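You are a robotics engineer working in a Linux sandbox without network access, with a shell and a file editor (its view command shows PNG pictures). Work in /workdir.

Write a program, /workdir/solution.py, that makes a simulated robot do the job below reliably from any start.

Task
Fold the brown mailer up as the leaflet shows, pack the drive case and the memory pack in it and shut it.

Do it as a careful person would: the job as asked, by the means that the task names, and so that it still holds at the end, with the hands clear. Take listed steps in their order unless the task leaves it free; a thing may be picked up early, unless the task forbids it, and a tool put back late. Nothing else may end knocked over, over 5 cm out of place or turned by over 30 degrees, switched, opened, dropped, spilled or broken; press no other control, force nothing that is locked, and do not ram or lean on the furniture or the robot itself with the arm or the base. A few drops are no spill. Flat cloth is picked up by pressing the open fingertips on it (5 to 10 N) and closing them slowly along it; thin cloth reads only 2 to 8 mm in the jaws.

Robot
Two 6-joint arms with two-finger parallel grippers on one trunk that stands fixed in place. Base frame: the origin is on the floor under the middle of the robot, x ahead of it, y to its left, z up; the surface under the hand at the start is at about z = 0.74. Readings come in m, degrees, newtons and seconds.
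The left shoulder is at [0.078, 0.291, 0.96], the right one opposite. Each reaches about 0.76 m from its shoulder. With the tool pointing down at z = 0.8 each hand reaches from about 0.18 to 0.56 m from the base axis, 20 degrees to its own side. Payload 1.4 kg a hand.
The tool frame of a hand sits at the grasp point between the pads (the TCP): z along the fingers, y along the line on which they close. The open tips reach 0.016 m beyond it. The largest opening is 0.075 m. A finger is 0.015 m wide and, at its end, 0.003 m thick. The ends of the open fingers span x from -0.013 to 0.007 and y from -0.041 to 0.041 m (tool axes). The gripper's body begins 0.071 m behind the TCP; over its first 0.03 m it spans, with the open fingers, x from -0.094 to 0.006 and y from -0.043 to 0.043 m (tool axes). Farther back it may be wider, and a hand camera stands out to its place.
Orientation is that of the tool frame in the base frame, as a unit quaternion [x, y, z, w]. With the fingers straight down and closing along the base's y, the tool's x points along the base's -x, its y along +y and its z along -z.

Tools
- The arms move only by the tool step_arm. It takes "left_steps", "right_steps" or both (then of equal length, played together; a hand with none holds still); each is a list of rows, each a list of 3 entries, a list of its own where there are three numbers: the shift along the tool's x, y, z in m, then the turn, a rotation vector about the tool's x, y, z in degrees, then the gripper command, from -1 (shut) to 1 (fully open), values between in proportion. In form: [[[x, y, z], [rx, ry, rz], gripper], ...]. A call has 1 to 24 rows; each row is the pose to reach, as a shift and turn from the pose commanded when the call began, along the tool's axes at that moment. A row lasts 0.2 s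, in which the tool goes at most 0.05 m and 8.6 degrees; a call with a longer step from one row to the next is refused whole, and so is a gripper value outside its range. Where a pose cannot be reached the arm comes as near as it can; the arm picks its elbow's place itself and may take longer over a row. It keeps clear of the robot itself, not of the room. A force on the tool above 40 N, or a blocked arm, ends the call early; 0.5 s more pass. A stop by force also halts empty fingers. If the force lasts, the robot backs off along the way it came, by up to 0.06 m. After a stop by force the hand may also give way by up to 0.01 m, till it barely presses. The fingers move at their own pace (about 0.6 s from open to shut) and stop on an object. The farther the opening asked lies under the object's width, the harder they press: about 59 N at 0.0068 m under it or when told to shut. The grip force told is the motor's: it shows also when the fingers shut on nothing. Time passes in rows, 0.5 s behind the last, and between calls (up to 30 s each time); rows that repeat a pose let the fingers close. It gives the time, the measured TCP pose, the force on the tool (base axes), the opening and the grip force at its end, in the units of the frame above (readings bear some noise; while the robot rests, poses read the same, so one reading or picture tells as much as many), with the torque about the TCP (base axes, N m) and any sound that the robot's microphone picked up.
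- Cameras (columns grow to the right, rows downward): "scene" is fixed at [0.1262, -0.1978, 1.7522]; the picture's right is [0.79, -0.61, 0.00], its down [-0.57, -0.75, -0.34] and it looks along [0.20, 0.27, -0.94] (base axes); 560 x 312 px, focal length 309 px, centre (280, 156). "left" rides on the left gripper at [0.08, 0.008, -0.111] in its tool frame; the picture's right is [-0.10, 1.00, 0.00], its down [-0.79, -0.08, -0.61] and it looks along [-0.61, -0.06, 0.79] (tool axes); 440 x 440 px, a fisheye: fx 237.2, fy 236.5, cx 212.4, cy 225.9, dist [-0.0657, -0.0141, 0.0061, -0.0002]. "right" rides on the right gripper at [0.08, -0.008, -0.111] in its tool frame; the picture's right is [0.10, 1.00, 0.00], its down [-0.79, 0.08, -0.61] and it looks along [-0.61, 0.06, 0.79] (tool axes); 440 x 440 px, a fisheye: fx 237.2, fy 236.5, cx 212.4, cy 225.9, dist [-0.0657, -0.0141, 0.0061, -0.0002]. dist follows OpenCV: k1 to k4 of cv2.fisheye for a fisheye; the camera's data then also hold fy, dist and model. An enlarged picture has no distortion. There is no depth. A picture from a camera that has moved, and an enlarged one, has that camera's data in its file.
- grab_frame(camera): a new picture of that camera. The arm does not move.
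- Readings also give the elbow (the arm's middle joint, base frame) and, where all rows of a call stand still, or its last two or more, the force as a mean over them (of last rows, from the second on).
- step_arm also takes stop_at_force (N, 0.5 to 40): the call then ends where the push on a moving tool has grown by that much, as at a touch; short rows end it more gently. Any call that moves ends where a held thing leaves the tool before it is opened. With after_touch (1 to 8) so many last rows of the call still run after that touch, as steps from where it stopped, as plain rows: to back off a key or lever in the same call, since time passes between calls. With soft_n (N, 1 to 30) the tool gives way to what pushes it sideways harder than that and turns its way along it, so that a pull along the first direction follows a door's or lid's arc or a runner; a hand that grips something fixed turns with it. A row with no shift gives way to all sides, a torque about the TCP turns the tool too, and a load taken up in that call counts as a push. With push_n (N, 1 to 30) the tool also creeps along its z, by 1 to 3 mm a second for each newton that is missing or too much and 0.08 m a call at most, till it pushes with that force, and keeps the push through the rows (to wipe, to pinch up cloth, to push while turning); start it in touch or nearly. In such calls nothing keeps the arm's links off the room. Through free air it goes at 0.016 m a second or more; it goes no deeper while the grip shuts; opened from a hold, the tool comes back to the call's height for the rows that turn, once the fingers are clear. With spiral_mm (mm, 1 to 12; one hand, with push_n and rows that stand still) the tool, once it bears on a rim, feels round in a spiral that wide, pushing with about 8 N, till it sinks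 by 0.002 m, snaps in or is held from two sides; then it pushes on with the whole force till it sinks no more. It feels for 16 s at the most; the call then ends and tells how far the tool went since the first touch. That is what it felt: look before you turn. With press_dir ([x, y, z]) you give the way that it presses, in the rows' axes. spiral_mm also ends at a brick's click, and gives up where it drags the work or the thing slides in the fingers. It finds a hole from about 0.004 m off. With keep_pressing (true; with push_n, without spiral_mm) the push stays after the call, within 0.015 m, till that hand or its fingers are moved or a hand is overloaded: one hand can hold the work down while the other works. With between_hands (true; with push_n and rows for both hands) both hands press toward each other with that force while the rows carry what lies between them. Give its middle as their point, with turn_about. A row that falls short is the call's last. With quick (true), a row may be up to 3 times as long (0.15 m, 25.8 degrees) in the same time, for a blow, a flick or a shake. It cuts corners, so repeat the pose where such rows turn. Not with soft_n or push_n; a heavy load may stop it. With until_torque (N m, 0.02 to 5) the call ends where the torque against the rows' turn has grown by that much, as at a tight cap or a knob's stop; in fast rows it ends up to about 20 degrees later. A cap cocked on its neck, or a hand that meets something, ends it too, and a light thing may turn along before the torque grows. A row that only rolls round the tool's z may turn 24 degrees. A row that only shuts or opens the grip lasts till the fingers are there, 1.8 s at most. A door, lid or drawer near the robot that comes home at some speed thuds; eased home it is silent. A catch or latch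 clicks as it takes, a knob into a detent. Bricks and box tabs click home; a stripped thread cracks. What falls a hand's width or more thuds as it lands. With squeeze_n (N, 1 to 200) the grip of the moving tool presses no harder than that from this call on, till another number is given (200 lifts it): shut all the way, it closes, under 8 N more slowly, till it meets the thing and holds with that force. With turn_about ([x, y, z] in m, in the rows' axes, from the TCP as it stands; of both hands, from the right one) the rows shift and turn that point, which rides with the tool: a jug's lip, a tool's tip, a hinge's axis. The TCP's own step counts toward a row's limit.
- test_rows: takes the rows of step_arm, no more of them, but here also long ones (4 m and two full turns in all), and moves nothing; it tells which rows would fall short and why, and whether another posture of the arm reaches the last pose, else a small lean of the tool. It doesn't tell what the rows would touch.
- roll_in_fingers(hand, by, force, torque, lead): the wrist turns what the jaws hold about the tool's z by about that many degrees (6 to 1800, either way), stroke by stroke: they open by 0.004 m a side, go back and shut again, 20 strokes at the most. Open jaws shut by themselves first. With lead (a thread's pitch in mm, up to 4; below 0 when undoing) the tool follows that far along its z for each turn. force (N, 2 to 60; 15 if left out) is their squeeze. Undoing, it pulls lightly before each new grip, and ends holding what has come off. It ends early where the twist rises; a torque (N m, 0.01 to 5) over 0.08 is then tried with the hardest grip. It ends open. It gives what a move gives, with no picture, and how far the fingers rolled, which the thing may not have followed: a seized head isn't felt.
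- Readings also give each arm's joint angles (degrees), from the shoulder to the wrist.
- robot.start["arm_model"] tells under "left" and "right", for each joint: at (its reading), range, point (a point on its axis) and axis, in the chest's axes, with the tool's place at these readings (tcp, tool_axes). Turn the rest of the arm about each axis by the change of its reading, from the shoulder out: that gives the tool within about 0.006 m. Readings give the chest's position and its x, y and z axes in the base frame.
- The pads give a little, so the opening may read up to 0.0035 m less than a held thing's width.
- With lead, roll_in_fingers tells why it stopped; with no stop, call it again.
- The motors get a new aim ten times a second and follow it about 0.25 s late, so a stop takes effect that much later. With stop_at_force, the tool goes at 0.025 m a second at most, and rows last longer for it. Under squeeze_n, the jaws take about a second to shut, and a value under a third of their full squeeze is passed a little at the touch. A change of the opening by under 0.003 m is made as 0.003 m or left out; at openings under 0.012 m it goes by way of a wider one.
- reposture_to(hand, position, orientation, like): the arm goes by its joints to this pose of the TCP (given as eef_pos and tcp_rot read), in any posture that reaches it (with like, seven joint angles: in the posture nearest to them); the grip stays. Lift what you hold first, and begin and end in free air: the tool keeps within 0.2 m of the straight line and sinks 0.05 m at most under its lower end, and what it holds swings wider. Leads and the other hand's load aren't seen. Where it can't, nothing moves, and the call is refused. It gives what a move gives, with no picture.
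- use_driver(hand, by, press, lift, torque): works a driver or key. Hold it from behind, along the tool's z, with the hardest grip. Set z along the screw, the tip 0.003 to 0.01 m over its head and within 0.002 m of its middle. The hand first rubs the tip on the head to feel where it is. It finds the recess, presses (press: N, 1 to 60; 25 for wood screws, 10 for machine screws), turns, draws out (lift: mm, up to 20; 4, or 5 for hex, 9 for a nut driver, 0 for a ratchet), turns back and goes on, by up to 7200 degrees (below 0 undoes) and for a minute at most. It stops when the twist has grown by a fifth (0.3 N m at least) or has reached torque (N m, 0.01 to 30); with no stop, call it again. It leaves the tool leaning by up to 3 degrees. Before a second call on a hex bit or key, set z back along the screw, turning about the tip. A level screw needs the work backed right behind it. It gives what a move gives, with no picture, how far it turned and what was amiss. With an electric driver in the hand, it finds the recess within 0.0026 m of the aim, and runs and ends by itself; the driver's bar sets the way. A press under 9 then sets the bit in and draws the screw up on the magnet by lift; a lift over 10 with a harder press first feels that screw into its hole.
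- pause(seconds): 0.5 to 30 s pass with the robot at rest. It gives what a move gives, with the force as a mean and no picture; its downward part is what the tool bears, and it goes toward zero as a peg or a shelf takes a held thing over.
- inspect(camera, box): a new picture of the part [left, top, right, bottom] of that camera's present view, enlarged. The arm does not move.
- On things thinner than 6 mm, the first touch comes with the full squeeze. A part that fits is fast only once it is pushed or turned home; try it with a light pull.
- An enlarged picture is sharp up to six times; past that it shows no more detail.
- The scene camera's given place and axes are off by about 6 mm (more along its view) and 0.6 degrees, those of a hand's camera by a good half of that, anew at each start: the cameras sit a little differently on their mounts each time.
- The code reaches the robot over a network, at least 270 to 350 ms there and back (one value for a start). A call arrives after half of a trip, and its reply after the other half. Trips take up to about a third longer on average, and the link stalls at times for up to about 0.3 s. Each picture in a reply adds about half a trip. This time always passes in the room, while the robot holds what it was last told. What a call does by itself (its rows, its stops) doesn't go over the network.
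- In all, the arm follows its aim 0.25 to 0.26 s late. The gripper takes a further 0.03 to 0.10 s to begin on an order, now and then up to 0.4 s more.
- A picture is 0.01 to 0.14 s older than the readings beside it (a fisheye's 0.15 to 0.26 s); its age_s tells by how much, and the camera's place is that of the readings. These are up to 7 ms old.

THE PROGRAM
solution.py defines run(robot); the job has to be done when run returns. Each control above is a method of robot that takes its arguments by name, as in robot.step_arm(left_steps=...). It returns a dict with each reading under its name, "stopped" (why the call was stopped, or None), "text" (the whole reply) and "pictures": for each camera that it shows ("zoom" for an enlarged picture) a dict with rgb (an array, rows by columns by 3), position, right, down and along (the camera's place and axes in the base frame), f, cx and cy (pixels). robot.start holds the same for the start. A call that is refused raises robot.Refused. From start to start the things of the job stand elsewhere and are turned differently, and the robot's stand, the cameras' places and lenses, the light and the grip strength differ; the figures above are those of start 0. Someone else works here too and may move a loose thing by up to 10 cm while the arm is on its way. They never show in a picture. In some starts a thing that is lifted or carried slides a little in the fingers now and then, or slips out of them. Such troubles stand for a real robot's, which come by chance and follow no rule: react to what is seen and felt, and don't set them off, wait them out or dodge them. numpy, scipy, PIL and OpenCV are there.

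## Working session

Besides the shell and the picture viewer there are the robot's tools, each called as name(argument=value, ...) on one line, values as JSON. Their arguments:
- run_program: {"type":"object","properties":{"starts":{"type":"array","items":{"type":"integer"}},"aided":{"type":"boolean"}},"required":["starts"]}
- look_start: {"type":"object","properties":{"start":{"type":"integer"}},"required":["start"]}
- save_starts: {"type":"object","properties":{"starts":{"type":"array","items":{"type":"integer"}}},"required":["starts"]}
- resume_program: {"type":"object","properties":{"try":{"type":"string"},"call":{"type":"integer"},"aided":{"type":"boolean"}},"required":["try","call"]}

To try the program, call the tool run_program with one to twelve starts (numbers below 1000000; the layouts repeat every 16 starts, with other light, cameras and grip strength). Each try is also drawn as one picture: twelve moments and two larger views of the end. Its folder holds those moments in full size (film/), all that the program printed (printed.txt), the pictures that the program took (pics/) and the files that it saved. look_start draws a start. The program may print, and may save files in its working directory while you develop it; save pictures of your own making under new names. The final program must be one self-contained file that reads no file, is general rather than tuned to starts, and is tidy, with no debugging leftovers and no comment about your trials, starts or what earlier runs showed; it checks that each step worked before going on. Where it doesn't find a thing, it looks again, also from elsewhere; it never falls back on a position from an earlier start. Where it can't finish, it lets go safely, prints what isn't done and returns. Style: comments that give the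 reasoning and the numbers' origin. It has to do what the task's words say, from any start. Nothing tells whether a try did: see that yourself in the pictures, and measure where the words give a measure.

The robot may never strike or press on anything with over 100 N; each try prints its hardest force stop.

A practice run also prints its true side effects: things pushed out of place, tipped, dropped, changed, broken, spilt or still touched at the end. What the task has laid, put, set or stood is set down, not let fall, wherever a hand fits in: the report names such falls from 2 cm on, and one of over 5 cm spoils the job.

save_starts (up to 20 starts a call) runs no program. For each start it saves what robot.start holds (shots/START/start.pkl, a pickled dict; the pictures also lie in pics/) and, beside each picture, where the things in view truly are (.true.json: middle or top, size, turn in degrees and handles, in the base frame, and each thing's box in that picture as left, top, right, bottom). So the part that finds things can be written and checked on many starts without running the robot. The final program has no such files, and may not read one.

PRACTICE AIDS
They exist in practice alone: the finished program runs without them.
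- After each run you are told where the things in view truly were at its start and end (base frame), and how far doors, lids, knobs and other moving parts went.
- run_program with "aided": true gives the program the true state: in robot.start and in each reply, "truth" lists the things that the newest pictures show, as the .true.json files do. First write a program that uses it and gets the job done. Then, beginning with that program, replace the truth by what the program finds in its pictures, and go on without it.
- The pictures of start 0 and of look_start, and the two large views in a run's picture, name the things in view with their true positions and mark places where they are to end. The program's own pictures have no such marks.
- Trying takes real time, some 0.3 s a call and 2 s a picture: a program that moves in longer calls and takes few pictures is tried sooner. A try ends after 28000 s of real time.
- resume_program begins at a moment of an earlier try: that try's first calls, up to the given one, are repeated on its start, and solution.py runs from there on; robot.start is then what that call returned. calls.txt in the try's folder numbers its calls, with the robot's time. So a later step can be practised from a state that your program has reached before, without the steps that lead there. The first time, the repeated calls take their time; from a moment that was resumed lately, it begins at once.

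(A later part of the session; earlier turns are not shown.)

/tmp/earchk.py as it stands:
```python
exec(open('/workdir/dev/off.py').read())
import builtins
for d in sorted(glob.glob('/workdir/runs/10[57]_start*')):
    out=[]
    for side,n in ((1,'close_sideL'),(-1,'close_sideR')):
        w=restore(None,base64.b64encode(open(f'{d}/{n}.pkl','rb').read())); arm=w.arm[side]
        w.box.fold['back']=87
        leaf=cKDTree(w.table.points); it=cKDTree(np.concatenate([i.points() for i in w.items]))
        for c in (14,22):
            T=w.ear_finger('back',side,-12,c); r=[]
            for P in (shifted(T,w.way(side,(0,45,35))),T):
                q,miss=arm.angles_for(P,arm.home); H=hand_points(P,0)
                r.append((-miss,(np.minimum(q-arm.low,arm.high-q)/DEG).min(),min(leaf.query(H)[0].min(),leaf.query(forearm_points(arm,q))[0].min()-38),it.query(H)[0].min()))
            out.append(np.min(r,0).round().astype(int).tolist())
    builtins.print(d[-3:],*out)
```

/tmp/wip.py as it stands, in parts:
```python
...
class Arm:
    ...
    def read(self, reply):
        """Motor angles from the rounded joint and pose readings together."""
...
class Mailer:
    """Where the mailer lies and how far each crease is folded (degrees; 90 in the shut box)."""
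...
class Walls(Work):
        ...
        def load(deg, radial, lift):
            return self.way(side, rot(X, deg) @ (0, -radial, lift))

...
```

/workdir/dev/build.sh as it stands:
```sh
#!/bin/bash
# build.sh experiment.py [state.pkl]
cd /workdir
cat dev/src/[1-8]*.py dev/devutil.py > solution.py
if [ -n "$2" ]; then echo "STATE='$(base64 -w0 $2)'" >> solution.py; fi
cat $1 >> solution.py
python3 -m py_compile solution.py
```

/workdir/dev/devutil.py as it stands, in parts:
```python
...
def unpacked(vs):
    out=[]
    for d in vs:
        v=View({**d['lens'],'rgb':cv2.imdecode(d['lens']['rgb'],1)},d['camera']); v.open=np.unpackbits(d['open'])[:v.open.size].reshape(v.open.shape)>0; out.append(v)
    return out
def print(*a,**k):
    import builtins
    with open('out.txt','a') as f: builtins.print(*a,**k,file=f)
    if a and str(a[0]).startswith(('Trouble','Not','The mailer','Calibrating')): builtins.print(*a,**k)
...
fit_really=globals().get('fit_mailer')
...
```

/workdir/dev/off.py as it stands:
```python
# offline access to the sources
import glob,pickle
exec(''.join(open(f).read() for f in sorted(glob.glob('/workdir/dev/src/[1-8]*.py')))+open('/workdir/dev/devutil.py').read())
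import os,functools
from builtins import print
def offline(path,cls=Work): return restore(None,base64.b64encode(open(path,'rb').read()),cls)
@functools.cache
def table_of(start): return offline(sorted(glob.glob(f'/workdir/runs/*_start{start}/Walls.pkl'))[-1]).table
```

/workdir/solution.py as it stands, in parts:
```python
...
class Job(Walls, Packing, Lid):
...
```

```bash
cd /workdir && cat dev/devutil.py; ls runs/107_start312 | head -80; ls runs | tail -30; df -h /workdir | tail -1
```

```text
# ---- development helpers
import pickle, base64, sys, zlib
np.set_printoptions(precision=1,suppress=True,linewidth=200)
def tname(k):
    if isinstance(k,tuple): return 'brown mailer '+('left ' if k[1]>0 else 'right ')+{'outer':'outer wall','top':'wall top','inner':'inner wall','wing':'lid wing'}.get(k[0],k[0])
    return 'brown mailer '+{'front':'front wall','back':'back wall','flap':'tuck flap'}.get(k,k)
def short(k): return (k[0].replace('front ear','fe').replace('back ear','be')+('L' if k[1]>0 else 'R')) if isinstance(k,tuple) else k
def truth_of(r): return {t['name']:t for t in r.get('truth',[])}
class D: G=None; T={}; fresh={}; seen={}; n=0; t=0; calls=0
def saw(r):
    T=truth_of(r); D.T.update(T); D.fresh.update(T); D.t=r.get('t',D.t)
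def changes(T):
    new=[k for k in PANELS if tname(k) in T and abs(T[tname(k)]['now']-D.seen.get(k,0))>1.9]
    D.seen.update({k:T[tname(k)]['now'] for k in new})
    return ' '.join(f"{short(k)}={D.seen[k]:.0f}" for k in new)
def true_frame(T):
    m=T.get('brown mailer')
    if not m: return None
    A=[(0,0)];B=[m['centre'][:2]]
    for k,p in (('front',(-54,0)),('back',(54,0)),(('outer',1),(0,93)),(('outer',-1),(0,-93))):
        if tname(k) in T: A.append(p);B.append(T[tname(k)]['pivot'][:2])
    A=np.array(A,float);B=np.array(B)*1000; a=A-A.mean(0);b=B-B.mean(0); y0=(m['yaw']+90)*DEG
    yaw=np.degrees(np.arctan2((a[:,0]*b[:,1]-a[:,1]*b[:,0]).sum()+8000*np.sin(y0),(a*b).sum()+8000*np.cos(y0)))
    return on_table(*(B.mean(0)-rot(Z,yaw)[:2,:2]@A.mean(0)),yaw)
def true_state(T):
    F=true_frame(T)
    if F is None or D.G is None: return None,{}
    return place_of(D.G@F),{'floor':T['brown mailer']['tilt'],**{k:T[tname(k)]['now'] for k in PANELS if tname(k) in T}}
def packed(views): return [dict(lens={**v.lens,'rgb':cv2.imencode('.png',v.rgb)[1]},camera=v.camera,open=np.packbits(v.open)) for v in views]
def unpacked(vs):
    out=[]
    for d in vs:
        v=View({**d['lens'],'rgb':cv2.imdecode(d['lens']['rgb'],1)},d['camera']); v.open=np.unpackbits(d['open'])[:v.open.size].reshape(v.open.shape)>0; out.append(v)
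    return out
def print(*a,**k):
    import builtins
    with open('out.txt','a') as f: builtins.print(*a,**k,file=f)
    if a and str(a[0]).startswith(('Trouble','Not','The mailer','Calibrating')): builtins.print(*a,**k)
def surveyed(place,views):
    F=true_frame(D.T)
    if F is not None: D.G=on_table(*place)@inv(F); print('G',place-place_of(F))
    pickle.dump(dict(views=packed(views),place=place,truth=D.T,G=D.G),open('survey.pkl','wb')); D.fresh={}
def keep(w,name):
    print(f'--- {name} t={D.t:.0f} call {D.calls}')
    t=w.table
    d=dict(arms=[a.__dict__ for a in w.rig.arms],fix=w.rig.scene_fix,lens={**w.rig.scene.lens,'rgb':None},box=w.box.__dict__,items=[i.__dict__ for i in w.items],G=D.G,
           top=np.packbits(t.top),leaf=np.packbits(t.leaflet==0),points=np.float32(t.points),holder=w.holder and w.holder.side,in_hand=w.in_hand)
    open(name+'.pkl','wb').write(zlib.compress(pickle.dumps(d)))
def restore(robot,blob,cls=None):
    d=pickle.loads(zlib.decompress(base64.b64decode(blob)))
    def new(c,x): o=c.__new__(c); o.__dict__.update(x); return o
    rig=new(Rig,dict(robot=robot,arms=[new(Arm,{'adrift':False,**x}) for x in d['arms']],clicks=0,carrying=None,scene_fix=d['fix'],scene=View({**d['lens'],'rgb':np.zeros((312,560,3),np.uint8)})))
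    rig.left,rig.right=rig.arms; D.G=d['G']
    if robot: rig.take(robot.start)
    p=Plan(); un=lambda b:np.unpackbits(b)[:p.shape[0]*p.shape[1]].reshape(p.shape)>0
    table=new(Table,dict(plan=p,top=un(d['top']),inside=p.distance(~un(d['top']))-14,leaflet=p.distance(un(d['leaf'])),points=d['points']))
    w=Job(rig); w.box,w.table,w.items=new(Mailer,d['box']),table,[new(Item,{'packed':None,**x}) for x in d['items']]
    w.holder,w.in_hand=d['holder'] and w.arm[d['holder']],d['in_hand']
    return w
def trouble():
    import traceback
    print('  TROUBLE at',[f.name for f in traceback.extract_tb(sys.exc_info()[2])][1:-1],'call',D.calls)
def resume(robot,name,count=99):
    w=restore(robot,STATE); S=w.agenda(); i=[s[1].__name__+''.join('LR'[a<0] for a in s[2:]) for s in S].index(name); w.do(S[i:i+count]); return w
def note(w,arm,label,pt=(0,0,TIP)):
    print('  ',label,apply(inv(w.box.frame),apply(arm.loaded_pose(),pt)),np.round(w.box.frame[:3,:3].T@arm.force),changes(truth_of(w.rig.reply)))
def true_item(name):
    t=D.T.get(name)
    if t and D.G is not None: return place_of(D.G@on_table(t['centre'][0]*1000,t['centre'][1]*1000,t['yaw']))
def item_error(w,item,place):
    p=true_item(item.name)
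    if p is not None: return np.r_[(place-p)[:2],wrap(place[2]-p[2],180)]
def dump_item(w,item,view,label):
    D.m=getattr(D,'m',0)+1
    pickle.dump(dict(views=packed([view]),name=item.name,label=label,box=w.box.__dict__,place=true_item(item.name),truth=D.T.get(item.name)),open(f'item{D.m:02d}.pkl','wb'))
def in_box(w):
    for it in w.items:
        p=true_item(it.name)
        if p is not None: print('  in box',it.name,place_of(inv(D.G@true_frame(D.T))@on_table(*p)),D.T[it.name]['centre'][2],D.T[it.name]['tilt'])
USE_TRUTH=False
fit_really=globals().get('fit_mailer')
def fit_mailer(box,views,folds,*a,**k):
    D.n+=1; place,fold=true_state(D.fresh); was=box.place.copy(); f=sys._getframe(2)
    label=f"{type(f.f_locals.get('self')).__name__}.{f.f_code.co_name}+{f.f_lineno-f.f_code.co_firstlineno}"
    pickle.dump(dict(views=packed(views),box=box.__dict__,folds=folds,place=place,fold=fold,label=label,truth=D.fresh,G=D.G),open(f'look{D.n:02d}.pkl','wb'))
    try: out=fit_really(box,views,folds,*a,**k)
    except Failed:
        print('NOT RECOGNISED',box.quality[0]); out=dict.fromkeys(folds,0)
        if not USE_TRUTH: raise
    seen=' '.join(f"{short(k)}:{box.fold[k]:.0f}"+(f"({box.fold[k]-fold[k]:+.0f})" if k in fold else '') for k in folds)
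    print(f'L{D.n}',label,box.place,'' if place is None else f'err {box.place-place}',seen,'q',getattr(box,'quality',[0])[0],'|',changes(D.fresh))
    if USE_TRUTH and place is not None:
        box.place=place; box.fold.update({k:v for k,v in fold.items() if k!='floor' or k in folds})
    D.fresh={}
    return out
class Counted:
    def __init__(s,r): s.r=r; s.start=r.start; s.Refused=r.Refused
    def __getattr__(s,n):
        def call(**k):
            D.calls+=1; r=getattr(s.r,n)(**k); D.t=r.get('t',D.t)
            f=sys._getframe(1); names=[]
            while f and len(names)<6: names.append(f.f_code.co_name); f=f.f_back
            open('log.txt','a').write(f"#{D.calls} {n} {names} {[(a,len(b) if isinstance(b,list) else b) for a,b in k.items()]}\n{r['text'][:1500] if n=='step_arm' else ''}\n"); return r
        return call
run_really=run
def run(robot):
    try: run_really(Counted(robot))
    except Failed as e:
        import traceback,builtins
        for p in (print,builtins.print): p('FAILED',e,[f.name for f in traceback.extract_tb(e.__traceback__)][2:-1])
calls.txt
close_sideL.pkl
close_sideR.pkl
crease.pkl
film
film.png
fold_earsL.pkl
fold_earsR.pkl
fold_flap.pkl
fold_wingL.pkl
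fold_wingR.pkl
item01.pkl
item02.pkl
item03.pkl
item04.pkl
item05.pkl
log.txt
look01.pkl
look02.pkl
look03.pkl
look04.pkl
look05.pkl
look06.pkl
look07.pkl
look08.pkl
look09.pkl
look10.pkl
look11.pkl
look12.pkl
look13.pkl
look14.pkl
look15.pkl
look16.pkl
look17.pkl
look18.pkl
look19.pkl
look20.pkl
look21.pkl
look22.pkl
look23.pkl
look24.pkl
look25.pkl
look26.pkl
look27.pkl
look28.pkl
look29.pkl
look30.pkl
look31.pkl
look32.pkl
look33.pkl
look34.pkl
look35.pkl
look36.pkl
make_room.pkl
out.txt
pack_drive.pkl
pack_memory.pkl
pics
press_home.pkl
printed.txt
shut.pkl
solution.py
stand_back.pkl
stand_front.pkl
survey.pkl
109_start217020
109_start228029
109_start239038
109_start250047
109_start261058
109_start272069
109_start283081
109_start294086
110_start173004
110_start217020
110_start272069
111_start217020
112_start217020
113_start305004
113_start316012
113_start327013
113_start338015
113_start349008
113_start360002
113_start371011
113_start382001
113_start393015
113_start404008
113_start415002
113_start426014
114_start360002
114_start382001
114_start426014
115_start360002
116_start360002
/dev/vda        252G   12G   70G  15% /
```

```bash
cd /workdir && cat > /tmp/backchk.py <<'E'
exec(open('/workdir/dev/off.py').read())
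import builtins
for r in sorted(glob.glob('/workdir/runs/10[57]_start*'))[::2]:
    tab=offline(r+'/close_sideL.pkl').table; out=[]
    for f in sorted(glob.glob(r+'/look*.pkl')):
        d=pickle.load(open(f,'rb'))
        if d['label']!='Job.close_side+18': continue
        box=Mailer.__new__(Mailer); box.__dict__.update(d['box']); box.fold['back']=87
        try: fit_really(box,unpacked(d['views']),list(d['folds'])+['back'],tab)
        except Failed as e: out.append(str(e)); continue
        out.append(f"{box.fold['back']:.0f}/{d['fold'].get('back',-1):.0f}")
    builtins.print(r[-3:],*out,flush=True)
E
(time python3 /tmp/backchk.py) 2>&1 | tail -20
```

```text
300 86/85 89/-1
302 86/85 89/-1
304 86/84 89/-1
306 86/85 89/-1
308 85/84 89/-1
310 85/84 89/-1
312 85/83 89/-1
314 86/85 89/-1
316 84/83 89/-1
318 87/86 89/-1
320 86/85 89/-1
322 84/83 89/-1

real	0m10.834s
user	0m8.949s
sys	0m0.274s
```

```bash
cd /workdir && (time python3 dev/dry.py 1 2 12 14) 2>&1 | tail; python3 /tmp/earchk.py | head -30
```

```text
1 380 dri->[524. 340. -10.] {'squeeze_wing/r/miss': -1}
2 380 mem->[ 512. -368.  190.] dri->[536. 328. 170.] {'squeeze_wing/r/miss': -1}
12 405 mem->[ 500. -356.   10.] dri->[572. 316. 110.] {'squeeze_wing/r/miss': -1}
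14 335 mem->[ 344. -392.   10.] {'squeeze_wing/r/miss': -1}

real	0m41.148s
user	0m41.283s
sys	0m0.044s
300 [0, 34, 197, 57] [0, 31, 190, 58] [0, 38, 189, 79] [0, 35, 181, 79]
301 [0, 31, 64, 126] [0, 29, 57, 127] [0, 30, 98, 92] [0, 29, 91, 97]
302 [0, 28, 82, 134] [0, 26, 75, 139] [0, 32, 46, 126] [0, 30, 40, 129]
303 [0, 29, 107, 102] [0, 27, 101, 106] [0, 33, 20, 137] [0, 31, 14, 142]
304 [0, 35, 78, 112] [0, 34, 71, 114] [0, 24, 140, 85] [0, 19, 133, 90]
305 [0, 32, 134, 82] [0, 30, 127, 82] [0, 27, 183, 140] [0, 25, 176, 142]
306 [0, 38, 166, 81] [0, 37, 159, 82] [0, 28, 161, 97] [0, 23, 153, 98]
307 [0, 35, 114, 108] [0, 32, 108, 113] [0, 33, 73, 113] [0, 31, 66, 117]
308 [0, 34, 111, 116] [0, 32, 105, 118] [0, 33, 175, 88] [0, 32, 167, 88]
309 [0, 34, 180, 95] [0, 31, 172, 96] [0, 30, 178, 109] [0, 25, 170, 110]
310 [0, 36, 121, 85] [0, 34, 114, 90] [0, 28, 106, 106] [0, 24, 99, 109]
311 [0, 30, 42, 85] [0, 28, 36, 90] [0, 34, 79, 91] [0, 32, 72, 95]
312 [0, 25, 237, 65] [0, 22, 230, 65] [0, 30, 193, 109] [0, 27, 186, 110]
313 [0, 32, 125, 85] [0, 29, 118, 89] [0, 34, 31, 183] [0, 31, 24, 186]
314 [0, 30, 66, 132] [0, 28, 59, 133] [0, 32, 74, 82] [0, 29, 67, 87]
315 [0, 30, 94, 94] [0, 27, 88, 95] [0, 37, 138, 98] [0, 35, 131, 100]
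316 [0, 30, 192, 58] [0, 26, 184, 59] [0, 36, 182, 82] [0, 32, 174, 82]
317 [0, 30, 63, 126] [0, 29, 56, 128] [0, 28, 92, 108] [0, 25, 85, 114]
318 [0, 26, 77, 140] [0, 24, 70, 144] [0, 29, 42, 127] [0, 26, 36, 130]
319 [0, 29, 115, 98] [0, 27, 109, 102] [0, 35, 24, 130] [0, 33, 17, 135]
320 [0, 35, 74, 112] [0, 34, 67, 115] [0, 24, 140, 85] [0, 19, 133, 90]
321 [0, 32, 136, 83] [0, 30, 129, 83] [0, 26, 182, 137] [0, 25, 174, 139]
322 [0, 37, 163, 84] [0, 33, 155, 84] [0, 27, 161, 95] [0, 23, 153, 95]
323 [0, 34, 118, 110] [0, 32, 111, 114] [0, 32, 71, 115] [0, 28, 64, 119]
```

```bash
cd /workdir && cat > dev/x7.py <<'E'
USE_TRUTH=False
_ag=Job.agenda
Job.agenda=lambda s:_ag(s)[:8]
E
dev/build.sh dev/x7.py; python3 -c "import ast;ast.parse(open('solution.py').read())"
```

```text
(no output)
```

run_program(starts=[360002,382001,426014,173004,217020], aided=true)

```text
start 360002: the program ran to its end; ended at 634 s after 312 calls; force stops 0; side effects: mailer right side is still touched; mailer right inner is still touched; mailer left side is still touched; mailer left inner is still touched; picture: runs/117_start360002/film.png
truly, at the start (base frame, m): brown mailer middle [0.499, -0.13, 0.741], turned 33.0 degrees; drive case middle [0.515, 0.312, 0.748], turned -113.0 degrees; brown mailer inside top [0.497, -0.127, 0.743], turned 33.0 degrees; memory pack middle [0.518, -0.355, 0.748], turned -94.0 degrees; brown mailer left inner wall middle [0.34, -0.235, 0.741], turned to 0.0 degrees (shut 90.0, open 0.0); brown mailer left front ear middle [0.45, -0.262, 0.741], turned to -0.0 degrees (shut 90.0, open 0.0); brown mailer left wall top middle [0.367, -0.217, 0.741], turned to 0.0 degrees (shut 90.0, open 0.0); brown mailer tuck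 flap middle [0.363, 0.076, 0.741], turned to -0.0 degrees (shut 90.0, open 0.0); brown mailer left outer wall middle [0.396, -0.198, 0.741], turned to -0.0 degrees (shut 90.0, open 0.0)
truly, at the end (base frame, m): brown mailer middle [0.434, 0.001, 0.741], turned -90.0 degrees; drive case middle [0.534, 0.338, 0.748], turned 170.0 degrees; brown mailer inside top [0.438, 0.001, 0.743], turned -90.0 degrees; memory pack middle [0.518, -0.373, 0.748], turned -171.0 degrees; brown mailer left front ear middle [0.402, 0.091, 0.772], turned to 89.9 degrees (shut 90.0, open 0.0); brown mailer right front ear middle [0.402, -0.089, 0.772], turned to 89.5 degrees (shut 90.0, open 0.0); brown mailer right inner wall middle [0.434, -0.086, 0.774], turned to 100.1 degrees (shut 90.0, open 0.0); brown mailer right outer wall middle [0.434, -0.092, 0.772], turned to 89.7 degrees (shut 90.0, open 0.0); brown mailer left inner wall middle [0.434, 0.088, 0.774], turned to 100.7 degrees (shut 90.0, open 0.0); brown mailer left outer wall middle [0.434, 0.094, 0.772], turned to 90.3 degrees (shut 90.0, open 0.0); brown mailer right wall top middle [0.434, -0.089, 0.803], turned to 80.3 degrees (shut 90.0, open 0.0); brown mailer left wall top middle [0.434, 0.091, 0.803], turned to 79.7 degrees (shut 90.0, open 0.0); brown mailer right back ear middle [0.465, -0.089, 0.772], turned to 89.5 degrees (shut 90.0, open 0.0); brown mailer front wall middle [0.379, 0.001, 0.772], turned to 87.7 degrees (shut 90.0, open 0.0); brown mailer right lid wing middle [0.492, -0.103, 0.855], turned to 0.0 degrees (shut 90.0, open 0.0); brown mailer left lid wing middle [0.491, 0.106, 0.855], turned to 1.4 degrees (shut 90.0, open 0.0)
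truly, parts that move: brown mailer left inner wall turns from 90 (shut) to 0 (open) degrees: 0 at the start, 0 to 108.1 on the way, 100.7 at the end; brown mailer left front ear turns from 90 (shut) to 0 (open) degrees: -0 at the start, -16.7 to 143.7 on the way, 89.9 at the end; brown mailer left wall top turns from 90 (shut) to 0 (open) degrees: 0 at the start, 0 to 98.6 on the way, 79.7 at the end; brown mailer tuck flap turns from 90 (shut) to 0 (open) degrees: -0 at the start, -0 to 0.2 on the way, 0.2 at the end; brown mailer left outer wall turns from 90 (shut) to 0 (open) degrees: -0 at the start, -0.1 to 90.4 on the way, 90.3 at the end; brown mailer left back ear turns from 90 (shut) to 0 (open) degrees: 0 at the start, -22.7 to 141.3 on the way, 89.9 at the end; brown mailer front wall turns from 90 (shut) to 0 (open) degrees: 0 at the start, 0 to 142.3 on the way, 87.7 at the end; brown mailer lid turns from 90 (shut) to 0 (open) degrees: -0 at the start, -0 to 10.4 on the way, 1.5 at the end
The mailer is folded, packed and shut.

start 382001: the program ran to its end; ended at 570 s after 283 calls; force stops 0; side effects: mailer right side is still touched; mailer right inner is still touched; mailer left side is still touched; mailer left inner is still touched; picture: runs/117_start382001/film.png
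truly, at the start (base frame, m): brown mailer middle [0.447, -0.158, 0.741], turned -55.0 degrees; drive case middle [0.471, 0.293, 0.748], turned -29.0 degrees; brown mailer inside top [0.45, -0.156, 0.743], turned -55.0 degrees; memory pack middle [0.501, -0.435, 0.748], turned -10.0 degrees; brown mailer right front ear middle [0.444, -0.299, 0.741], turned to -0.0 degrees (shut 90.0, open 0.0); brown mailer front wall middle [0.378, -0.207, 0.741], turned to 0.0 degrees (shut 90.0, open 0.0)
truly, at the end (base frame, m): brown mailer middle [0.42, -0.003, 0.741], turned -90.0 degrees; drive case middle [0.522, 0.331, 0.748], turned -11.0 degrees; brown mailer inside top [0.424, -0.003, 0.743], turned -90.0 degrees; memory pack middle [0.501, -0.435, 0.748], turned -10.0 degrees; brown mailer left front ear middle [0.389, 0.087, 0.771], turned to 89.8 degrees (shut 90.0, open 0.0); brown mailer right front ear middle [0.39, -0.093, 0.771], turned to 89.5 degrees (shut 90.0, open 0.0); brown mailer right inner wall middle [0.421, -0.09, 0.774], turned to 100.6 degrees (shut 90.0, open 0.0); brown mailer right outer wall middle [0.421, -0.096, 0.772], turned to 90.0 degrees (shut 90.0, open 0.0); brown mailer left outer wall middle [0.42, 0.09, 0.772], turned to 90.3 degrees (shut 90.0, open 0.0); brown mailer left inner wall middle [0.42, 0.084, 0.774], turned to 99.6 degrees (shut 90.0, open 0.0); brown mailer right wall top middle [0.421, -0.093, 0.803], turned to 79.8 degrees (shut 90.0, open 0.0); brown mailer left wall top middle [0.42, 0.086, 0.803], turned to 80.8 degrees (shut 90.0, open 0.0); brown mailer right back ear middle [0.452, -0.093, 0.771], turned to 89.5 degrees (shut 90.0, open 0.0); brown mailer front wall middle [0.366, -0.003, 0.772], turned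 to 88.5 degrees (shut 90.0, open 0.0); brown mailer right lid wing middle [0.478, -0.107, 0.855], turned to 0.0 degrees (shut 90.0, open 0.0); brown mailer back wall middle [0.475, -0.003, 0.772], turned to 88.2 degrees (shut 90.0, open 0.0)
truly, parts that move: brown mailer right front ear turns from 90 (shut) to 0 (open) degrees: -0 at the start, -23.5 to 139.3 on the way, 89.5 at the end; brown mailer front wall turns from 90 (shut) to 0 (open) degrees: 0 at the start, 0 to 144.8 on the way, 88.5 at the end; brown mailer right outer wall turns from 90 (shut) to 0 (open) degrees: -0 at the start, -0 to 90.4 on the way, 90 at the end; brown mailer right wall top turns from 90 (shut) to 0 (open) degrees: 0 at the start, 0 to 99.7 on the way, 79.8 at the end; brown mailer right inner wall turns from 90 (shut) to 0 (open) degrees: 0 at the start, 0 to 109.5 on the way, 100.6 at the end; brown mailer left front ear turns from 90 (shut) to 0 (open) degrees: -0 at the start, -23.5 to 142.3 on the way, 89.8 at the end; brown mailer right back ear turns from 90 (shut) to 0 (open) degrees: 0 at the start, -22.7 to 141.7 on the way, 89.5 at the end; brown mailer left back ear turns from 90 (shut) to 0 (open) degrees: 0 at the start, -22.7 to 139.1 on the way, 89.8 at the end
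The mailer is folded, packed and shut.

start 426014: the program ran to its end; ended at 575 s after 276 calls; force stops 0; side effects: mailer right side is still touched; mailer right inner is still touched; mailer left side is still touched; mailer left inner is still touched; picture: runs/117_start426014/film.png
truly, at the start (base frame, m): brown mailer middle [0.34, -0.059, 0.741], turned -136.0 degrees; drive case middle [0.331, 0.363, 0.748], turned 44.0 degrees; brown mailer inside top [0.343, -0.061, 0.743], turned -136.0 degrees; memory pack middle [0.355, -0.35, 0.748], turned 66.0 degrees; brown mailer right lid wing middle [0.381, -0.252, 0.741], turned to 0.0 degrees (shut 90.0, open 0.0); brown mailer right back ear middle [0.316, -0.197, 0.741], turned to 0.0 degrees (shut 90.0, open 0.0); brown mailer right inner wall middle [0.203, -0.191, 0.741], turned to 0.0 degrees (shut 90.0, open 0.0); brown mailer right wall top middle [0.227, -0.168, 0.741], turned to 0.0 degrees (shut 90.0, open 0.0); brown mailer right outer wall middle [0.251, -0.145, 0.741], turned to -0.0 degrees (shut 90.0, open 0.0)
truly, at the end (base frame, m): brown mailer middle [0.423, 0.003, 0.741], turned -89.0 degrees; drive case middle [0.331, 0.363, 0.748], turned 44.0 degrees; brown mailer inside top [0.427, 0.003, 0.743], turned -89.0 degrees; memory pack middle [0.342, -0.379, 0.748], turned 71.0 degrees; brown mailer right front ear middle [0.393, -0.087, 0.771], turned to 89.5 degrees (shut 90.0, open 0.0); brown mailer left front ear middle [0.391, 0.093, 0.771], turned to 89.6 degrees (shut 90.0, open 0.0); brown mailer left inner wall middle [0.422, 0.09, 0.774], turned to 100.1 degrees (shut 90.0, open 0.0); brown mailer left outer wall middle [0.422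, 0.096, 0.772], turned to 90.1 degrees (shut 90.0, open 0.0); brown mailer right inner wall middle [0.424, -0.084, 0.774], turned to 100.4 degrees (shut 90.0, open 0.0); brown mailer right outer wall middle [0.424, -0.09, 0.772], turned to 89.7 degrees (shut 90.0, open 0.0); brown mailer right wall top middle [0.424, -0.087, 0.803], turned to 80.0 degrees (shut 90.0, open 0.0); brown mailer left wall top middle [0.422, 0.093, 0.803], turned to 80.4 degrees (shut 90.0, open 0.0); brown mailer right back ear middle [0.455, -0.087, 0.771], turned to 89.5 degrees (shut 90.0, open 0.0); brown mailer front wall middle [0.368, 0.002, 0.772], turned to 88.1 degrees (shut 90.0, open 0.0); brown mailer left lid wing middle [0.478, 0.108, 0.855], turned to 1.4 degrees (shut 90.0, open 0.0); brown mailer right lid wing middle [0.481, -0.101, 0.855], turned to 0.0 degrees (shut 90.0, open 0.0)
truly, parts that move: brown mailer right lid wing turns from 90 (shut) to 0 (open) degrees: 0 at the start, 0 to 0 on the way, 0 at the end; brown mailer right back ear turns from 90 (shut) to 0 (open) degrees: 0 at the start, -23.9 to 139.6 on the way, 89.5 at the end; brown mailer right inner wall turns from 90 (shut) to 0 (open) degrees: 0 at the start, 0 to 106.5 on the way, 100.4 at the end; brown mailer right wall top turns from 90 (shut) to 0 (open) degrees: 0 at the start, 0 to 100 on the way, 80 at the end; brown mailer right outer wall turns from 90 (shut) to 0 (open) degrees: -0 at the start, -0 to 90.4 on the way, 89.7 at the end; brown mailer tuck flap turns from 90 (shut) to 0 (open) degrees: -0 at the start, -0 to 0.1 on the way, 0.1 at the end; brown mailer lid turns from 90 (shut) to 0 (open) degrees: -0 at the start, -0 to 10.1 on the way, 1.4 at the end; brown mailer back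 wall turns from 90 (shut) to 0 (open) degrees: -0 at the start, -0.1 to 146.4 on the way, 88 at the end
The mailer is folded, packed and shut.

start 173004: the program ran to its end; ended at 586 s after 293 calls; force stops 0; side effects: mailer right side is still touched; mailer right inner is still touched; mailer left side is still touched; mailer left inner is still touched; picture: runs/117_start173004/film.png
truly, at the start (base frame, m): brown mailer middle [0.459, -0.015, 0.741], turned -79.0 degrees; drive case middle [0.561, 0.254, 0.748], turned -173.0 degrees; brown mailer inside top [0.462, -0.014, 0.743], turned -79.0 degrees; memory pack middle [0.519, -0.301, 0.748], turned -61.0 degrees; brown mailer left inner wall middle [0.422, 0.173, 0.741], turned to 0.0 degrees (shut 90.0, open 0.0); brown mailer right front ear middle [0.398, -0.142, 0.741], turned to -0.0 degrees (shut 90.0, open 0.0); brown mailer right inner wall middle [0.495, -0.203, 0.741], turned to 0.0 degrees (shut 90.0, open 0.0); brown mailer left wall top middle [0.429, 0.14, 0.741], turned to 0.0 degrees (shut 90.0, open 0.0)
truly, at the end (base frame, m): brown mailer middle [0.437, 0.002, 0.741], turned -90.0 degrees; drive case middle [0.584, 0.322, 0.748], turned 110.0 degrees; brown mailer inside top [0.441, 0.002, 0.743], turned -90.0 degrees; memory pack middle [0.5, -0.346, 0.748], turned 10.0 degrees; brown mailer left front ear middle [0.406, 0.091, 0.771], turned to 89.8 degrees (shut 90.0, open 0.0); brown mailer right front ear middle [0.407, -0.089, 0.771], turned to 89.5 degrees (shut 90.0, open 0.0); brown mailer left outer wall middle [0.437, 0.095, 0.772], turned to 90.3 degrees (shut 90.0, open 0.0); brown mailer left inner wall middle [0.437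, 0.088, 0.774], turned to 100.1 degrees (shut 90.0, open 0.0); brown mailer right outer wall middle [0.438, -0.092, 0.772], turned to 89.7 degrees (shut 90.0, open 0.0); brown mailer right inner wall middle [0.438, -0.085, 0.774], turned to 100.3 degrees (shut 90.0, open 0.0); brown mailer left wall top middle [0.437, 0.091, 0.803], turned to 80.3 degrees (shut 90.0, open 0.0); brown mailer right wall top middle [0.438, -0.089, 0.803], turned to 80.1 degrees (shut 90.0, open 0.0); brown mailer right back ear middle [0.469, -0.088, 0.771], turned to 89.5 degrees (shut 90.0, open 0.0); brown mailer front wall middle [0.382, 0.001, 0.772], turned to 88.1 degrees (shut 90.0, open 0.0); brown mailer left lid wing middle [0.494, 0.106, 0.855], turned to 1.4 degrees (shut 90.0, open 0.0); brown mailer back wall middle [0.493, 0.002, 0.772], turned to 88.0 degrees (shut 90.0, open 0.0)
truly, parts that move: brown mailer left inner wall turns from 90 (shut) to 0 (open) degrees: 0 at the start, 0 to 111.2 on the way, 100.1 at the end; brown mailer right front ear turns from 90 (shut) to 0 (open) degrees: -0 at the start, -22.1 to 142.3 on the way, 89.5 at the end; brown mailer right inner wall turns from 90 (shut) to 0 (open) degrees: 0 at the start, 0 to 113.2 on the way, 100.3 at the end; brown mailer left wall top turns from 90 (shut) to 0 (open) degrees: 0 at the start, 0 to 98.3 on the way, 80.3 at the end; brown mailer right wall top turns from 90 (shut) to 0 (open) degrees: 0 at the start, 0 to 99.9 on the way, 80.1 at the end; brown mailer right outer wall turns from 90 (shut) to 0 (open) degrees: -0 at the start, -0 to 90.4 on the way, 89.7 at the end; brown mailer left front ear turns from 90 (shut) to 0 (open) degrees: -0 at the start, -22.1 to 143 on the way, 89.8 at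 the end; brown mailer left outer wall turns from 90 (shut) to 0 (open) degrees: -0 at the start, -0.1 to 90.5 on the way, 90.3 at the end
The mailer is folded, packed and shut.

start 217020: the program ran to its end; ended at 572 s after 290 calls; force stops 0; side effects: mailer right side is still touched; mailer right inner is still touched; mailer left side is still touched; mailer left inner is still touched; picture: runs/117_start217020/film.png
truly, at the start (base frame, m): brown mailer middle [0.459, -0.015, 0.741], turned -79.0 degrees; drive case middle [0.56, 0.254, 0.748], turned -172.0 degrees; brown mailer inside top [0.462, -0.014, 0.743], turned -79.0 degrees; memory pack middle [0.519, -0.3, 0.748], turned -61.0 degrees; brown mailer left inner wall middle [0.422, 0.173, 0.741], turned to 0.0 degrees (shut 90.0, open 0.0); brown mailer left wall top middle [0.429, 0.14, 0.741], turned to 0.0 degrees (shut 90.0, open 0.0); brown mailer right front ear middle [0.398, -0.142, 0.741], turned to -0.0 degrees (shut 90.0, open 0.0); brown mailer right inner wall middle [0.495, -0.202, 0.741], turned to 0.0 degrees (shut 90.0, open 0.0)
truly, at the end (base frame, m): brown mailer middle [0.437, 0.004, 0.741], turned -90.0 degrees; drive case middle [0.58, 0.327, 0.748], turned 110.0 degrees; brown mailer inside top [0.441, 0.004, 0.743], turned -90.0 degrees; memory pack middle [0.501, -0.346, 0.748], turned 10.0 degrees; brown mailer right front ear middle [0.406, -0.086, 0.772], turned to 89.5 degrees (shut 90.0, open 0.0); brown mailer left front ear middle [0.405, 0.094, 0.772], turned to 89.9 degrees (shut 90.0, open 0.0); brown mailer left inner wall middle [0.436, 0.091, 0.774], turned to 100.5 degrees (shut 90.0, open 0.0); brown mailer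 left outer wall middle [0.436, 0.097, 0.772], turned to 90.3 degrees (shut 90.0, open 0.0); brown mailer right outer wall middle [0.437, -0.089, 0.772], turned to 89.9 degrees (shut 90.0, open 0.0); brown mailer right inner wall middle [0.437, -0.083, 0.774], turned to 100.9 degrees (shut 90.0, open 0.0); brown mailer left wall top middle [0.436, 0.094, 0.803], turned to 79.9 degrees (shut 90.0, open 0.0); brown mailer right wall top middle [0.437, -0.086, 0.803], turned to 79.5 degrees (shut 90.0, open 0.0); brown mailer right back ear middle [0.468, -0.086, 0.772], turned to 89.5 degrees (shut 90.0, open 0.0); brown mailer front wall middle [0.381, 0.004, 0.772], turned to 87.8 degrees (shut 90.0, open 0.0); brown mailer left lid wing middle [0.493, 0.109, 0.855], turned to 1.4 degrees (shut 90.0, open 0.0); brown mailer right lid wing middle [0.495, -0.1, 0.855], turned to 0.0 degrees (shut 90.0, open 0.0)
truly, parts that move: brown mailer left inner wall turns from 90 (shut) to 0 (open) degrees: 0 at the start, 0 to 109.8 on the way, 100.5 at the end; brown mailer left wall top turns from 90 (shut) to 0 (open) degrees: 0 at the start, 0 to 97.6 on the way, 79.9 at the end; brown mailer right front ear turns from 90 (shut) to 0 (open) degrees: -0 at the start, -24.2 to 140.9 on the way, 89.5 at the end; brown mailer right inner wall turns from 90 (shut) to 0 (open) degrees: 0 at the start, 0 to 105.6 on the way, 100.9 at the end; brown mailer right wall top turns from 90 (shut) to 0 (open) degrees: 0 at the start, 0 to 99.9 on the way, 79.5 at the end; brown mailer right outer wall turns from 90 (shut) to 0 (open) degrees: -0 at the start, -0 to 90.4 on the way, 89.9 at the end; brown mailer left front ear turns from 90 (shut) to 0 (open) degrees: -0 at the start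, -24.2 to 140.6 on the way, 89.9 at the end; brown mailer left outer wall turns from 90 (shut) to 0 (open) degrees: -0 at the start, -0.1 to 90.5 on the way, 90.3 at the end
The mailer is folded, packed and shut.
```

```bash
cd /workdir && cp dev/final_108.py solution.py; for d in runs/117_*; do echo $d; grep -E "^ +(near|35|80|146|134|dwelt) |fold_ears" $d/out.txt | cut -c1-150 | grep -v "^---" ; done | head -150
```

```text
runs/117_start173004
   80 [  6.7 -47.3 280.5] [2. 1. 0.] front=72 back=10 lid=7 outerL=2
   dwelt [-21.5  54.7  30.6] [-8. -0.  7.] feL=-22 feR=-22
   dwelt [ -4.2 -47.3  45.9] [3. 2. 5.] beL=-18 beR=-18
   near [-1.5  0.  -4.4] [ 77.2 125.7  20.2] [ 3.  1. -2.] 
   35 [-3.3 -0.3 -2.1] [ 37.9 124.1  26.8] [ 3.  0. -2.] front=88 beL=40
   80 [-3.8 -1.8 -0.9] [ 16.2 100.3  25.1] [ 1.  1. -1.] beL=82
   146 [1.9 0.1 0.5] [29.1 57.  21.1] [-1.  0.  1.] back=77 beL=142
   dwelt [ 2.  -0.   0.6] [29.3 57.4 20.8] [-0.  1.  1.] 
L15 Job.fold_ears+7 [419.2  -1.4   0.1] err [-0.8 -0.3  0. ] beL:85(+2) back:78(+1) q 0.9 | beL=83
   near [-0.7 -0.7 -0.2] [-77.6 124.1  28.4] [-2. -1.  1.] 
   35 [-2.  -1.3 -0. ] [-41.4 123.   29.9] [-3.  1.  2.] feL=33
   80 [ 0.5 -2.   0.6] [-19.2 100.1  31.6] [-1.  1.  1.] feL=84
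   134 [-5.8 -2.3 -1. ] [-26.   61.7  30.2] [ 2.  0. -1.] feL=143
   dwelt [-5.8 -2.4 -1. ] [-25.9  61.7  30.3] [1. 1. 0.] 
L16 Job.fold_ears+7 [419.6  -0.6  -0. ] err [-0.5  0.7 -0.1] feL:89(+6) back:78(+1) q 0.92 | feL=84
   near [ -5.9  -2.4 -10.2] [  72.3 -128.1   16. ] [ 5. -0. -2.] 
   35 [-7.6 -0.5 -6. ] [  31.7 -125.1   21.6] [ 3. -1. -2.] beR=43
   80 [-10.7  -0.7  -6.1] [   7.9 -102.9   17.4] [ 1. -1. -2.] beR=76
   146 [-0.8 -3.  -3.5] [ 25.9 -60.3  15.5] [ 1. -1.  2.] beR=137
   dwelt [-0.8 -3.  -3.4] [ 25.1 -60.6  14.6] [ 0. -1. -0.] 
L21 Job.fold_ears+7 [421.5  -4.7  -0.3] err [ 0.4 -1.2 -0.1] beR:80(-0) back:88 q 0.92 | beR=80
   near [-6.1 -3.2 -4.9] [ -83.1 -128.3   23.7] [-2. -0.  1.] 
   35 [-4.4 -1.  -2.2] [ -43.2 -125.6   27.1] [-2. -1.  0.] feR=28
   80 [-4.2 -0.5 -2.2] [ -23.4 -102.6   28.1] [-2. -2.  2.] feR=77
   134 [-9.7 -0.8 -6.2] [-29.  -64.8  24.5] [ 2. -0. -0.] feR=142
   dwelt [-9.7 -0.8 -6.2] [-28.7 -64.5  24.9] [2. 0. 1.] 
L22 Job.fold_ears+7 [422.9  -4.4  -0.4] err [ 1.8 -1.  -0. ] feR:77(-6) back:89 q 0.87 | feR=83
runs/117_start217020
   80 [  6.6 -48.6 278.6] [2. 0. 1.] front=71 back=9 lid=6 outerL=2
   dwelt [-18.9  54.7  31.3] [-7. -0.  7.] feL=-24 feR=-24
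   dwelt [ -4.7 -47.9  45.4] [3. 2. 5.] beL=-20 beR=-20
   near [-3.6 -0.1 -8.3] [ 75.3 125.6  16.5] [ 5.  2. -2.] 
   35 [-3.5 -0.2 -1.5] [ 37.7 124.3  27. ] [ 4.  1. -2.] beL=40
   80 [-4.  -1.6 -0.7] [ 16.2 100.4  25.1] [ 2.  1. -0.] beL=80
   146 [2.5 1.2 0.7] [29.3 58.5 20.4] [-1.  1.  1.] back=77 beL=140
   dwelt [2.3 1.  0.7] [28.9 58.  20.7] [-1. -0.  1.] 
L15 Job.fold_ears+7 [418.8  -2.1   0. ] err [-1.1 -1.  -0.2] beL:83(+1) back:78(+1) q 0.87 | beL=82
   near [-2.4  0.2 -1.2] [-80.3 124.9  26.8] [-1. -0.  0.] 
   35 [-1.8 -1.7 -1. ] [-41.7 122.9  28.6] [-3.  2.  0.] feL=34
   80 [-0.  -1.2  1.8] [-19.6 100.9  33.1] [-1.  1.  1.] feL=83
   134 [-4.7 -0.8 -1.3] [-24.8  62.9  30.5] [ 1. -1.  0.] feL=141
   dwelt [-4.7 -0.8 -1.3] [-25.1  63.2  30.1] [ 1.  0. -1.] 
L16 Job.fold_ears+7 [419.1  -0.7   0.1] err [-0.9  0.4 -0.2] feL:73(-9) back:78(+1) q 0.87 | feL=82
   near [-4.9 -2.1 -7.9] [  72.  -127.7   18.6] [ 3. -0. -1.] beR=-6
   35 [-8.2 -0.4 -6.3] [  29.9 -124.9   21.1] [ 3. -1. -2.] beR=42
   80 [-7.4 -0.2 -6. ] [  11.3 -102.3   17.6] [ 2. -0. -1.] beR=78
   146 [-0.3 -3.1 -4.9] [ 25.1 -60.3  13.1] [-1. -0.  0.] beR=138
   dwelt [-0.3 -3.2 -4.9] [ 25.9 -60.6  13.4] [-0. -1.  1.] 
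L21 Job.fold_ears+7 [420.5  -0.4  -0.2] err [ 1.3 -2.  -0.2] beR:80(-0) back:89 q 0.91 | beR=80
   near [-5.3 -3.2 -3.3] [ -83.7 -127.8   24.8] [-2. -0.  0.] 
   35 [-2.7 -1.5 -2.1] [ -41.8 -125.9   27.7] [-2. -1.  1.] feR=27
   80 [-5.9 -0.2 -3.1] [ -25.7 -102.5   27.5] [-2. -2.  1.] feR=74
   134 [-8.7 -0.9 -4.3] [-28.3 -64.8  27. ] [ 2. -0.  0.] feR=141
   dwelt [-8.9 -1.  -4.5] [-28.4 -65.3  26.5] [ 3. -1. -1.] 
L22 Job.fold_ears+7 [421.8   1.6   0.3] err [ 1.6 -0.4 -0.1] feR:80(-2) back:89 q 0.86 | feR=82
runs/117_start360002
   80 [  7.  -49.7 281. ] [ 1. -0. -0.] front=71 back=9 lid=7 outerL=2
   dwelt [-22.7  54.   30.7] [-8. -2.  6.] 
   dwelt [ -3.7 -46.8  44.6] [2. 2. 6.] beL=-23 beR=-23
   near [-1.3  2.2 -5.6] [ 79.  127.3  19. ] [ 4. -0. -2.] 
   35 [-3.3 -1.  -1.9] [ 37.4 123.8  26.2] [ 4.  1. -3.] back=86 beL=40
   80 [-2.8 -2.3 -1.1] [18.  99.9 25.1] [ 3.  1. -1.] beL=81
   146 [3.2 0.6 0.6] [30.6 58.  21. ] [-0.  1.  1.] back=77 beL=141
   dwelt [3.1 0.5 0.6] [29.6 57.5 20.8] [-1.  1.  1.] 
L19 Job.fold_ears+7 [417.2  -1.4   0.4] err [ 1.1 -1.   0. ] beL:92(+10) back:77(+0) q 0.89 | beL=83
   near [-1.4  0.8 -1.4] [-77.7 126.1  27.2] [-1. -1. -0.] 
   35 [-4.  -1.6 -0.2] [-43.9 123.   28.9] [-3.  1. -0.] feL=30
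   80 [ 0.2 -1.2  0.3] [-19.4 101.   30.7] [-1.  2.  1.] feL=83
   134 [-6.6 -2.1 -1.8] [-26.   62.1  29.1] [ 2.  1. -0.] feL=144
   dwelt [-6.7 -1.9 -1.9] [-25.9  61.9  29.4] [2. 1. 1.] 
L20 Job.fold_ears+7 [417.8  -0.7   0.3] err [ 1.1 -0.3 -0.1] feL:85(+1) back:77(+1) q 0.86 | feL=84
   near [-2.3 -1.1 -6.8] [  75.6 -126.2   19.5] [ 3. -0. -1.] 
   35 [-2.1 -0.1 -2.8] [  37.5 -124.5   25.1] [ 3. -1. -1.] beR=38
   80 [-2.6  2.3 -0.2] [ 16.4 -99.8  23.6] [ 2. -1. -1.] beR=82
   146 [ 1.6 -0.3  1.1] [ 27.7 -57.7  19.4] [ 0. -1.  1.] beR=144
   dwelt [ 1.5 -0.1  1.2] [ 27.5 -57.3  19.7] [-0. -0.  1.] 
L25 Job.fold_ears+7 [418.1   1.5  -0.9] err [ 0.3  0.4 -0.3] beR:88(+4) back:89 q 0.89 | beR=84
   near [-2.  -1.3 -1.1] [ -79.5 -126.4   27.5] [-4.  0.  2.] 
   35 [-1.2  1.1  0.6] [ -41.1 -123.5   29.6] [-4. -1.  1.] feR=29
   80 [ 0.5  1.5 -0.7] [ -19.3 -100.8   29.1] [-3. -1.  1.] feR=81
   134 [-5.4  0.5 -1.5] [-24.5 -63.4  29.3] [ 2. -0.  0.] feR=144
   dwelt [-5.4  0.5 -1.6] [-25.2 -63.9  28.7] [ 1. -1. -1.] 
L26 Job.fold_ears+7 [419.3   1.7  -0. ] err [ 0.4 -0.   0.2] feR:81(-3) back:89 q 0.85 | feR=84
runs/117_start382001
   80 [  6.1 -49.9 279. ] [ 2. -0.  0.] front=72 back=9 lid=6 outerL=2
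   dwelt [-17.8  54.7  31.5] [-7. -1.  6.] feL=-24 feR=-24
   dwelt [ -1.2 -47.1  45.2] [2. 2. 6.] beL=-23 beR=-23
   near [-2.6  1.5 -4.7] [ 77.4 126.5  20. ] [ 4. -0. -1.] 
   35 [-3.2 -0.9 -1.7] [ 38.7 123.6  27.1] [ 5.  2. -2.] front=88 back=87 beL=40
   80 [-3.7 -2.2 -0.8] [ 17.5 100.   25.5] [ 3.  2. -2.] beL=82
   146 [3.1 0.7 2.8] [31.1 58.  23.8] [1. 1. 2.] back=76 beL=139
   dwelt [2.5 0.4 1.9] [30.2 57.7 22.7] [1. 1. 1.] 
L15 Job.fold_ears+7 [418.5  -1.2  -0.2] err [ 1.3  0.4 -0.1] beL:85(+4) back:77(+0) q 0.9 | beL=81
   near [-0.4 -0.9 -0.7] [-77.7 124.1  27.5] [-1. -0.  0.] 
   35 [-3.4 -3.7  0.7] [-42.8 120.5  30.6] [-3.  0.  1.] feL=33
   80 [ 0.5 -1.2  1. ] [-18.7 101.   32. ] [-0.  2.  1.] feL=82
   134 [-5.7 -2.2 -1.1] [-25.6  61.6  30.4] [ 2.  0. -0.] feL=142
   dwelt [-5.8 -2.4 -1.1] [-25.9  61.6  30.1] [ 2.  0. -1.] 
L16 Job.fold_ears+7 [418.1  -0.9  -0.2] err [0.7 0.7 0.1] feL:92(+8) back:77(+0) q 0.88 | feL=83
   near [-2.5 -5.6 -6.8] [  76.  -130.8   19.6] [ 5. -0. -2.] 
   35 [-4.3 -2.2 -3. ] [  35.1 -126.7   24.7] [ 3. -1. -1.] beR=39
   80 [-3.9 -0.5 -1.1] [  14.3 -102.5   22.7] [ 0. -0.  0.] beR=78
   146 [ 1.7 -2.   1.4] [ 27.7 -59.2  19.9] [-0. -1.  1.] back=88 beR=142
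   dwelt [ 1.7 -2.1  1.4] [ 27.5 -59.2  19.8] [-1. -1.  1.] 
L21 Job.fold_ears+7 [423.5  -1.8  -0.1] err [ 3.1  0.2 -0.3] beR:84(+1) back:89 q 0.9 | beR=82
   near [-1.6 -2.2 -1.2] [ -79.  -127.    27.3] [-2.  0.  0.] 
   35 [-3.9  0.1 -0.1] [ -43.  -124.3   29.2] [-3. -1.  1.] feR=29
   80 [-2.2 -1.8 -1.4] [ -21.4 -103.9   28.8] [-2. -2.  1.] feR=76
   134 [-6.4 -1.6 -3.3] [-25.6 -65.6  27.3] [ 2. -0. -1.] feR=139
   dwelt [-6.4 -1.6 -3.3] [-25.1 -65.5  27.5] [ 3. -0. -1.] 
L22 Job.fold_ears+7 [423.6  -1.    0.7] err [ 2.2  0.3 -0.2] feR:79(-2) back:89 q 0.88 | feR=81
runs/117_start426014
   80 [  4.1 -49.  279.6] [ 0. -1. -1.] front=72 back=9 lid=7 outerL=2
   dwelt [-19.2  54.2  30.9] [-8. -1.  7.] feL=-25 feR=-25
   dwelt [ -4.5 -51.7  44.8] [2. 2. 5.] beL=-24 beR=-24
   near [ 0.7  2.3 -3.6] [ 78.7 126.9  21.8] [-0. -0. -0.] 
   35 [-3.2 -0.5 -1.4] [ 38.3 124.   27.3] [ 4.  2. -2.] back=90 beL=41
   80 [-2.9 -1.1 -1.6] [ 17.1 101.   24. ] [ 1.  1. -2.] beL=84
   146 [ 3.9 -2.4  4.5] [31.4 54.8 25. ] [0. 1. 2.] back=76 beL=146
   dwelt [ 3.8 -2.4  4.5] [30.7 54.9 24.5] [-1.  1.  1.] 
L15 Job.fold_ears+7 [419.5  -0.9   0.1] err [ 0.7  0.2 -0.2] beL:87(+1) back:77(+1) q 0.9 | beL=86
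   near [-3.1  0.7 -2.2] [-81.7 125.1  25.9] [-1.  1.  1.] 
   35 [-2.7 -1.  -0.4] [-42.5 123.5  29.1] [-3.  1.  0.] feL=33
   80 [-1.4 -1.   0.2] [-21.3 101.2  30.8] [-1.  1. -0.] feL=82
   134 [-5.2 -2.8  0.1] [-24.5  61.2  31.3] [ 3. -0. -2.] feL=141
   dwelt [-5.3 -2.7 -0.1] [-25.4  61.5  30.8] [ 2.  0. -1.] 
L16 Job.fold_ears+7 [419.3  -1.5   0.1] err [ 0.3 -0.3  0. ] feL:74(-9) back:77(+1) q 0.87 | feL=83
   near [-4.2 -3.7 -7.8] [  73.9 -128.5   18.7] [ 3.  0. -1.] 
   35 [-5.7 -2.9 -2.4] [  33.7 -127.4   25.3] [ 3. -1. -1.] beR=39
   80 [-5.6 -0.9 -2.6] [  13.2 -103.1   21.1] [ 2. -1. -1.] beR=78
   146 [-0.4 -3.9 -3.6] [ 25.5 -61.4  14.6] [-0. -1.  0.] beR=140
   dwelt [-0.5 -3.8 -3.9] [ 25.1 -61.5  13.8] [-0. -2. -0.] 
L21 Job.fold_ears+7 [421.   -1.   -0.2] err [ 0.3  0.2 -0. ] beR:82(+1) back:88 q 0.93 | beR=81
   near [-4.2 -2.2 -3.4] [ -82.8 -126.1   25.1] [-1. -1.  1.] 
   35 [-2.4  0.  -1.6] [ -42.2 -124.5   27.8] [-4. -2.  2.] feR=28
   80 [-4.3 -2.6 -2.2] [ -23.3 -104.7   28.6] [-1. -3.  2.] feR=73
   134 [-8.8 -2.7 -4.4] [-29.  -67.   26.1] [ 1. -1. -1.] feR=145
   dwelt [-8.8 -2.6 -4.4] [-29.  -67.1  26.1] [ 1. -1. -1.] 
L22 Job.fold_ears+7 [422.4  -0.    0.1] err [ 1.1  0.1 -0.2] feR:82(-2) back:89 q 0.9 | feR=84
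```

```bash
cd /workdir && python3 dev/final.py && cp solution.py dev/final_118.py && cp -r dev/src dev/src_118; python3 -c "
L=[2,1,14,12,0,3,4,5,6,7,8,9]
print([ (500000+i*7001)//16*16+l for i,l in enumerate(L)])"
```

```text
unused ['_', '__init__', 'run']
undefined []
2518 lines; long: []
[500002, 506993, 514014, 521004, 528000, 534995, 542004, 548997, 556006, 563015, 570008, 577017]
```

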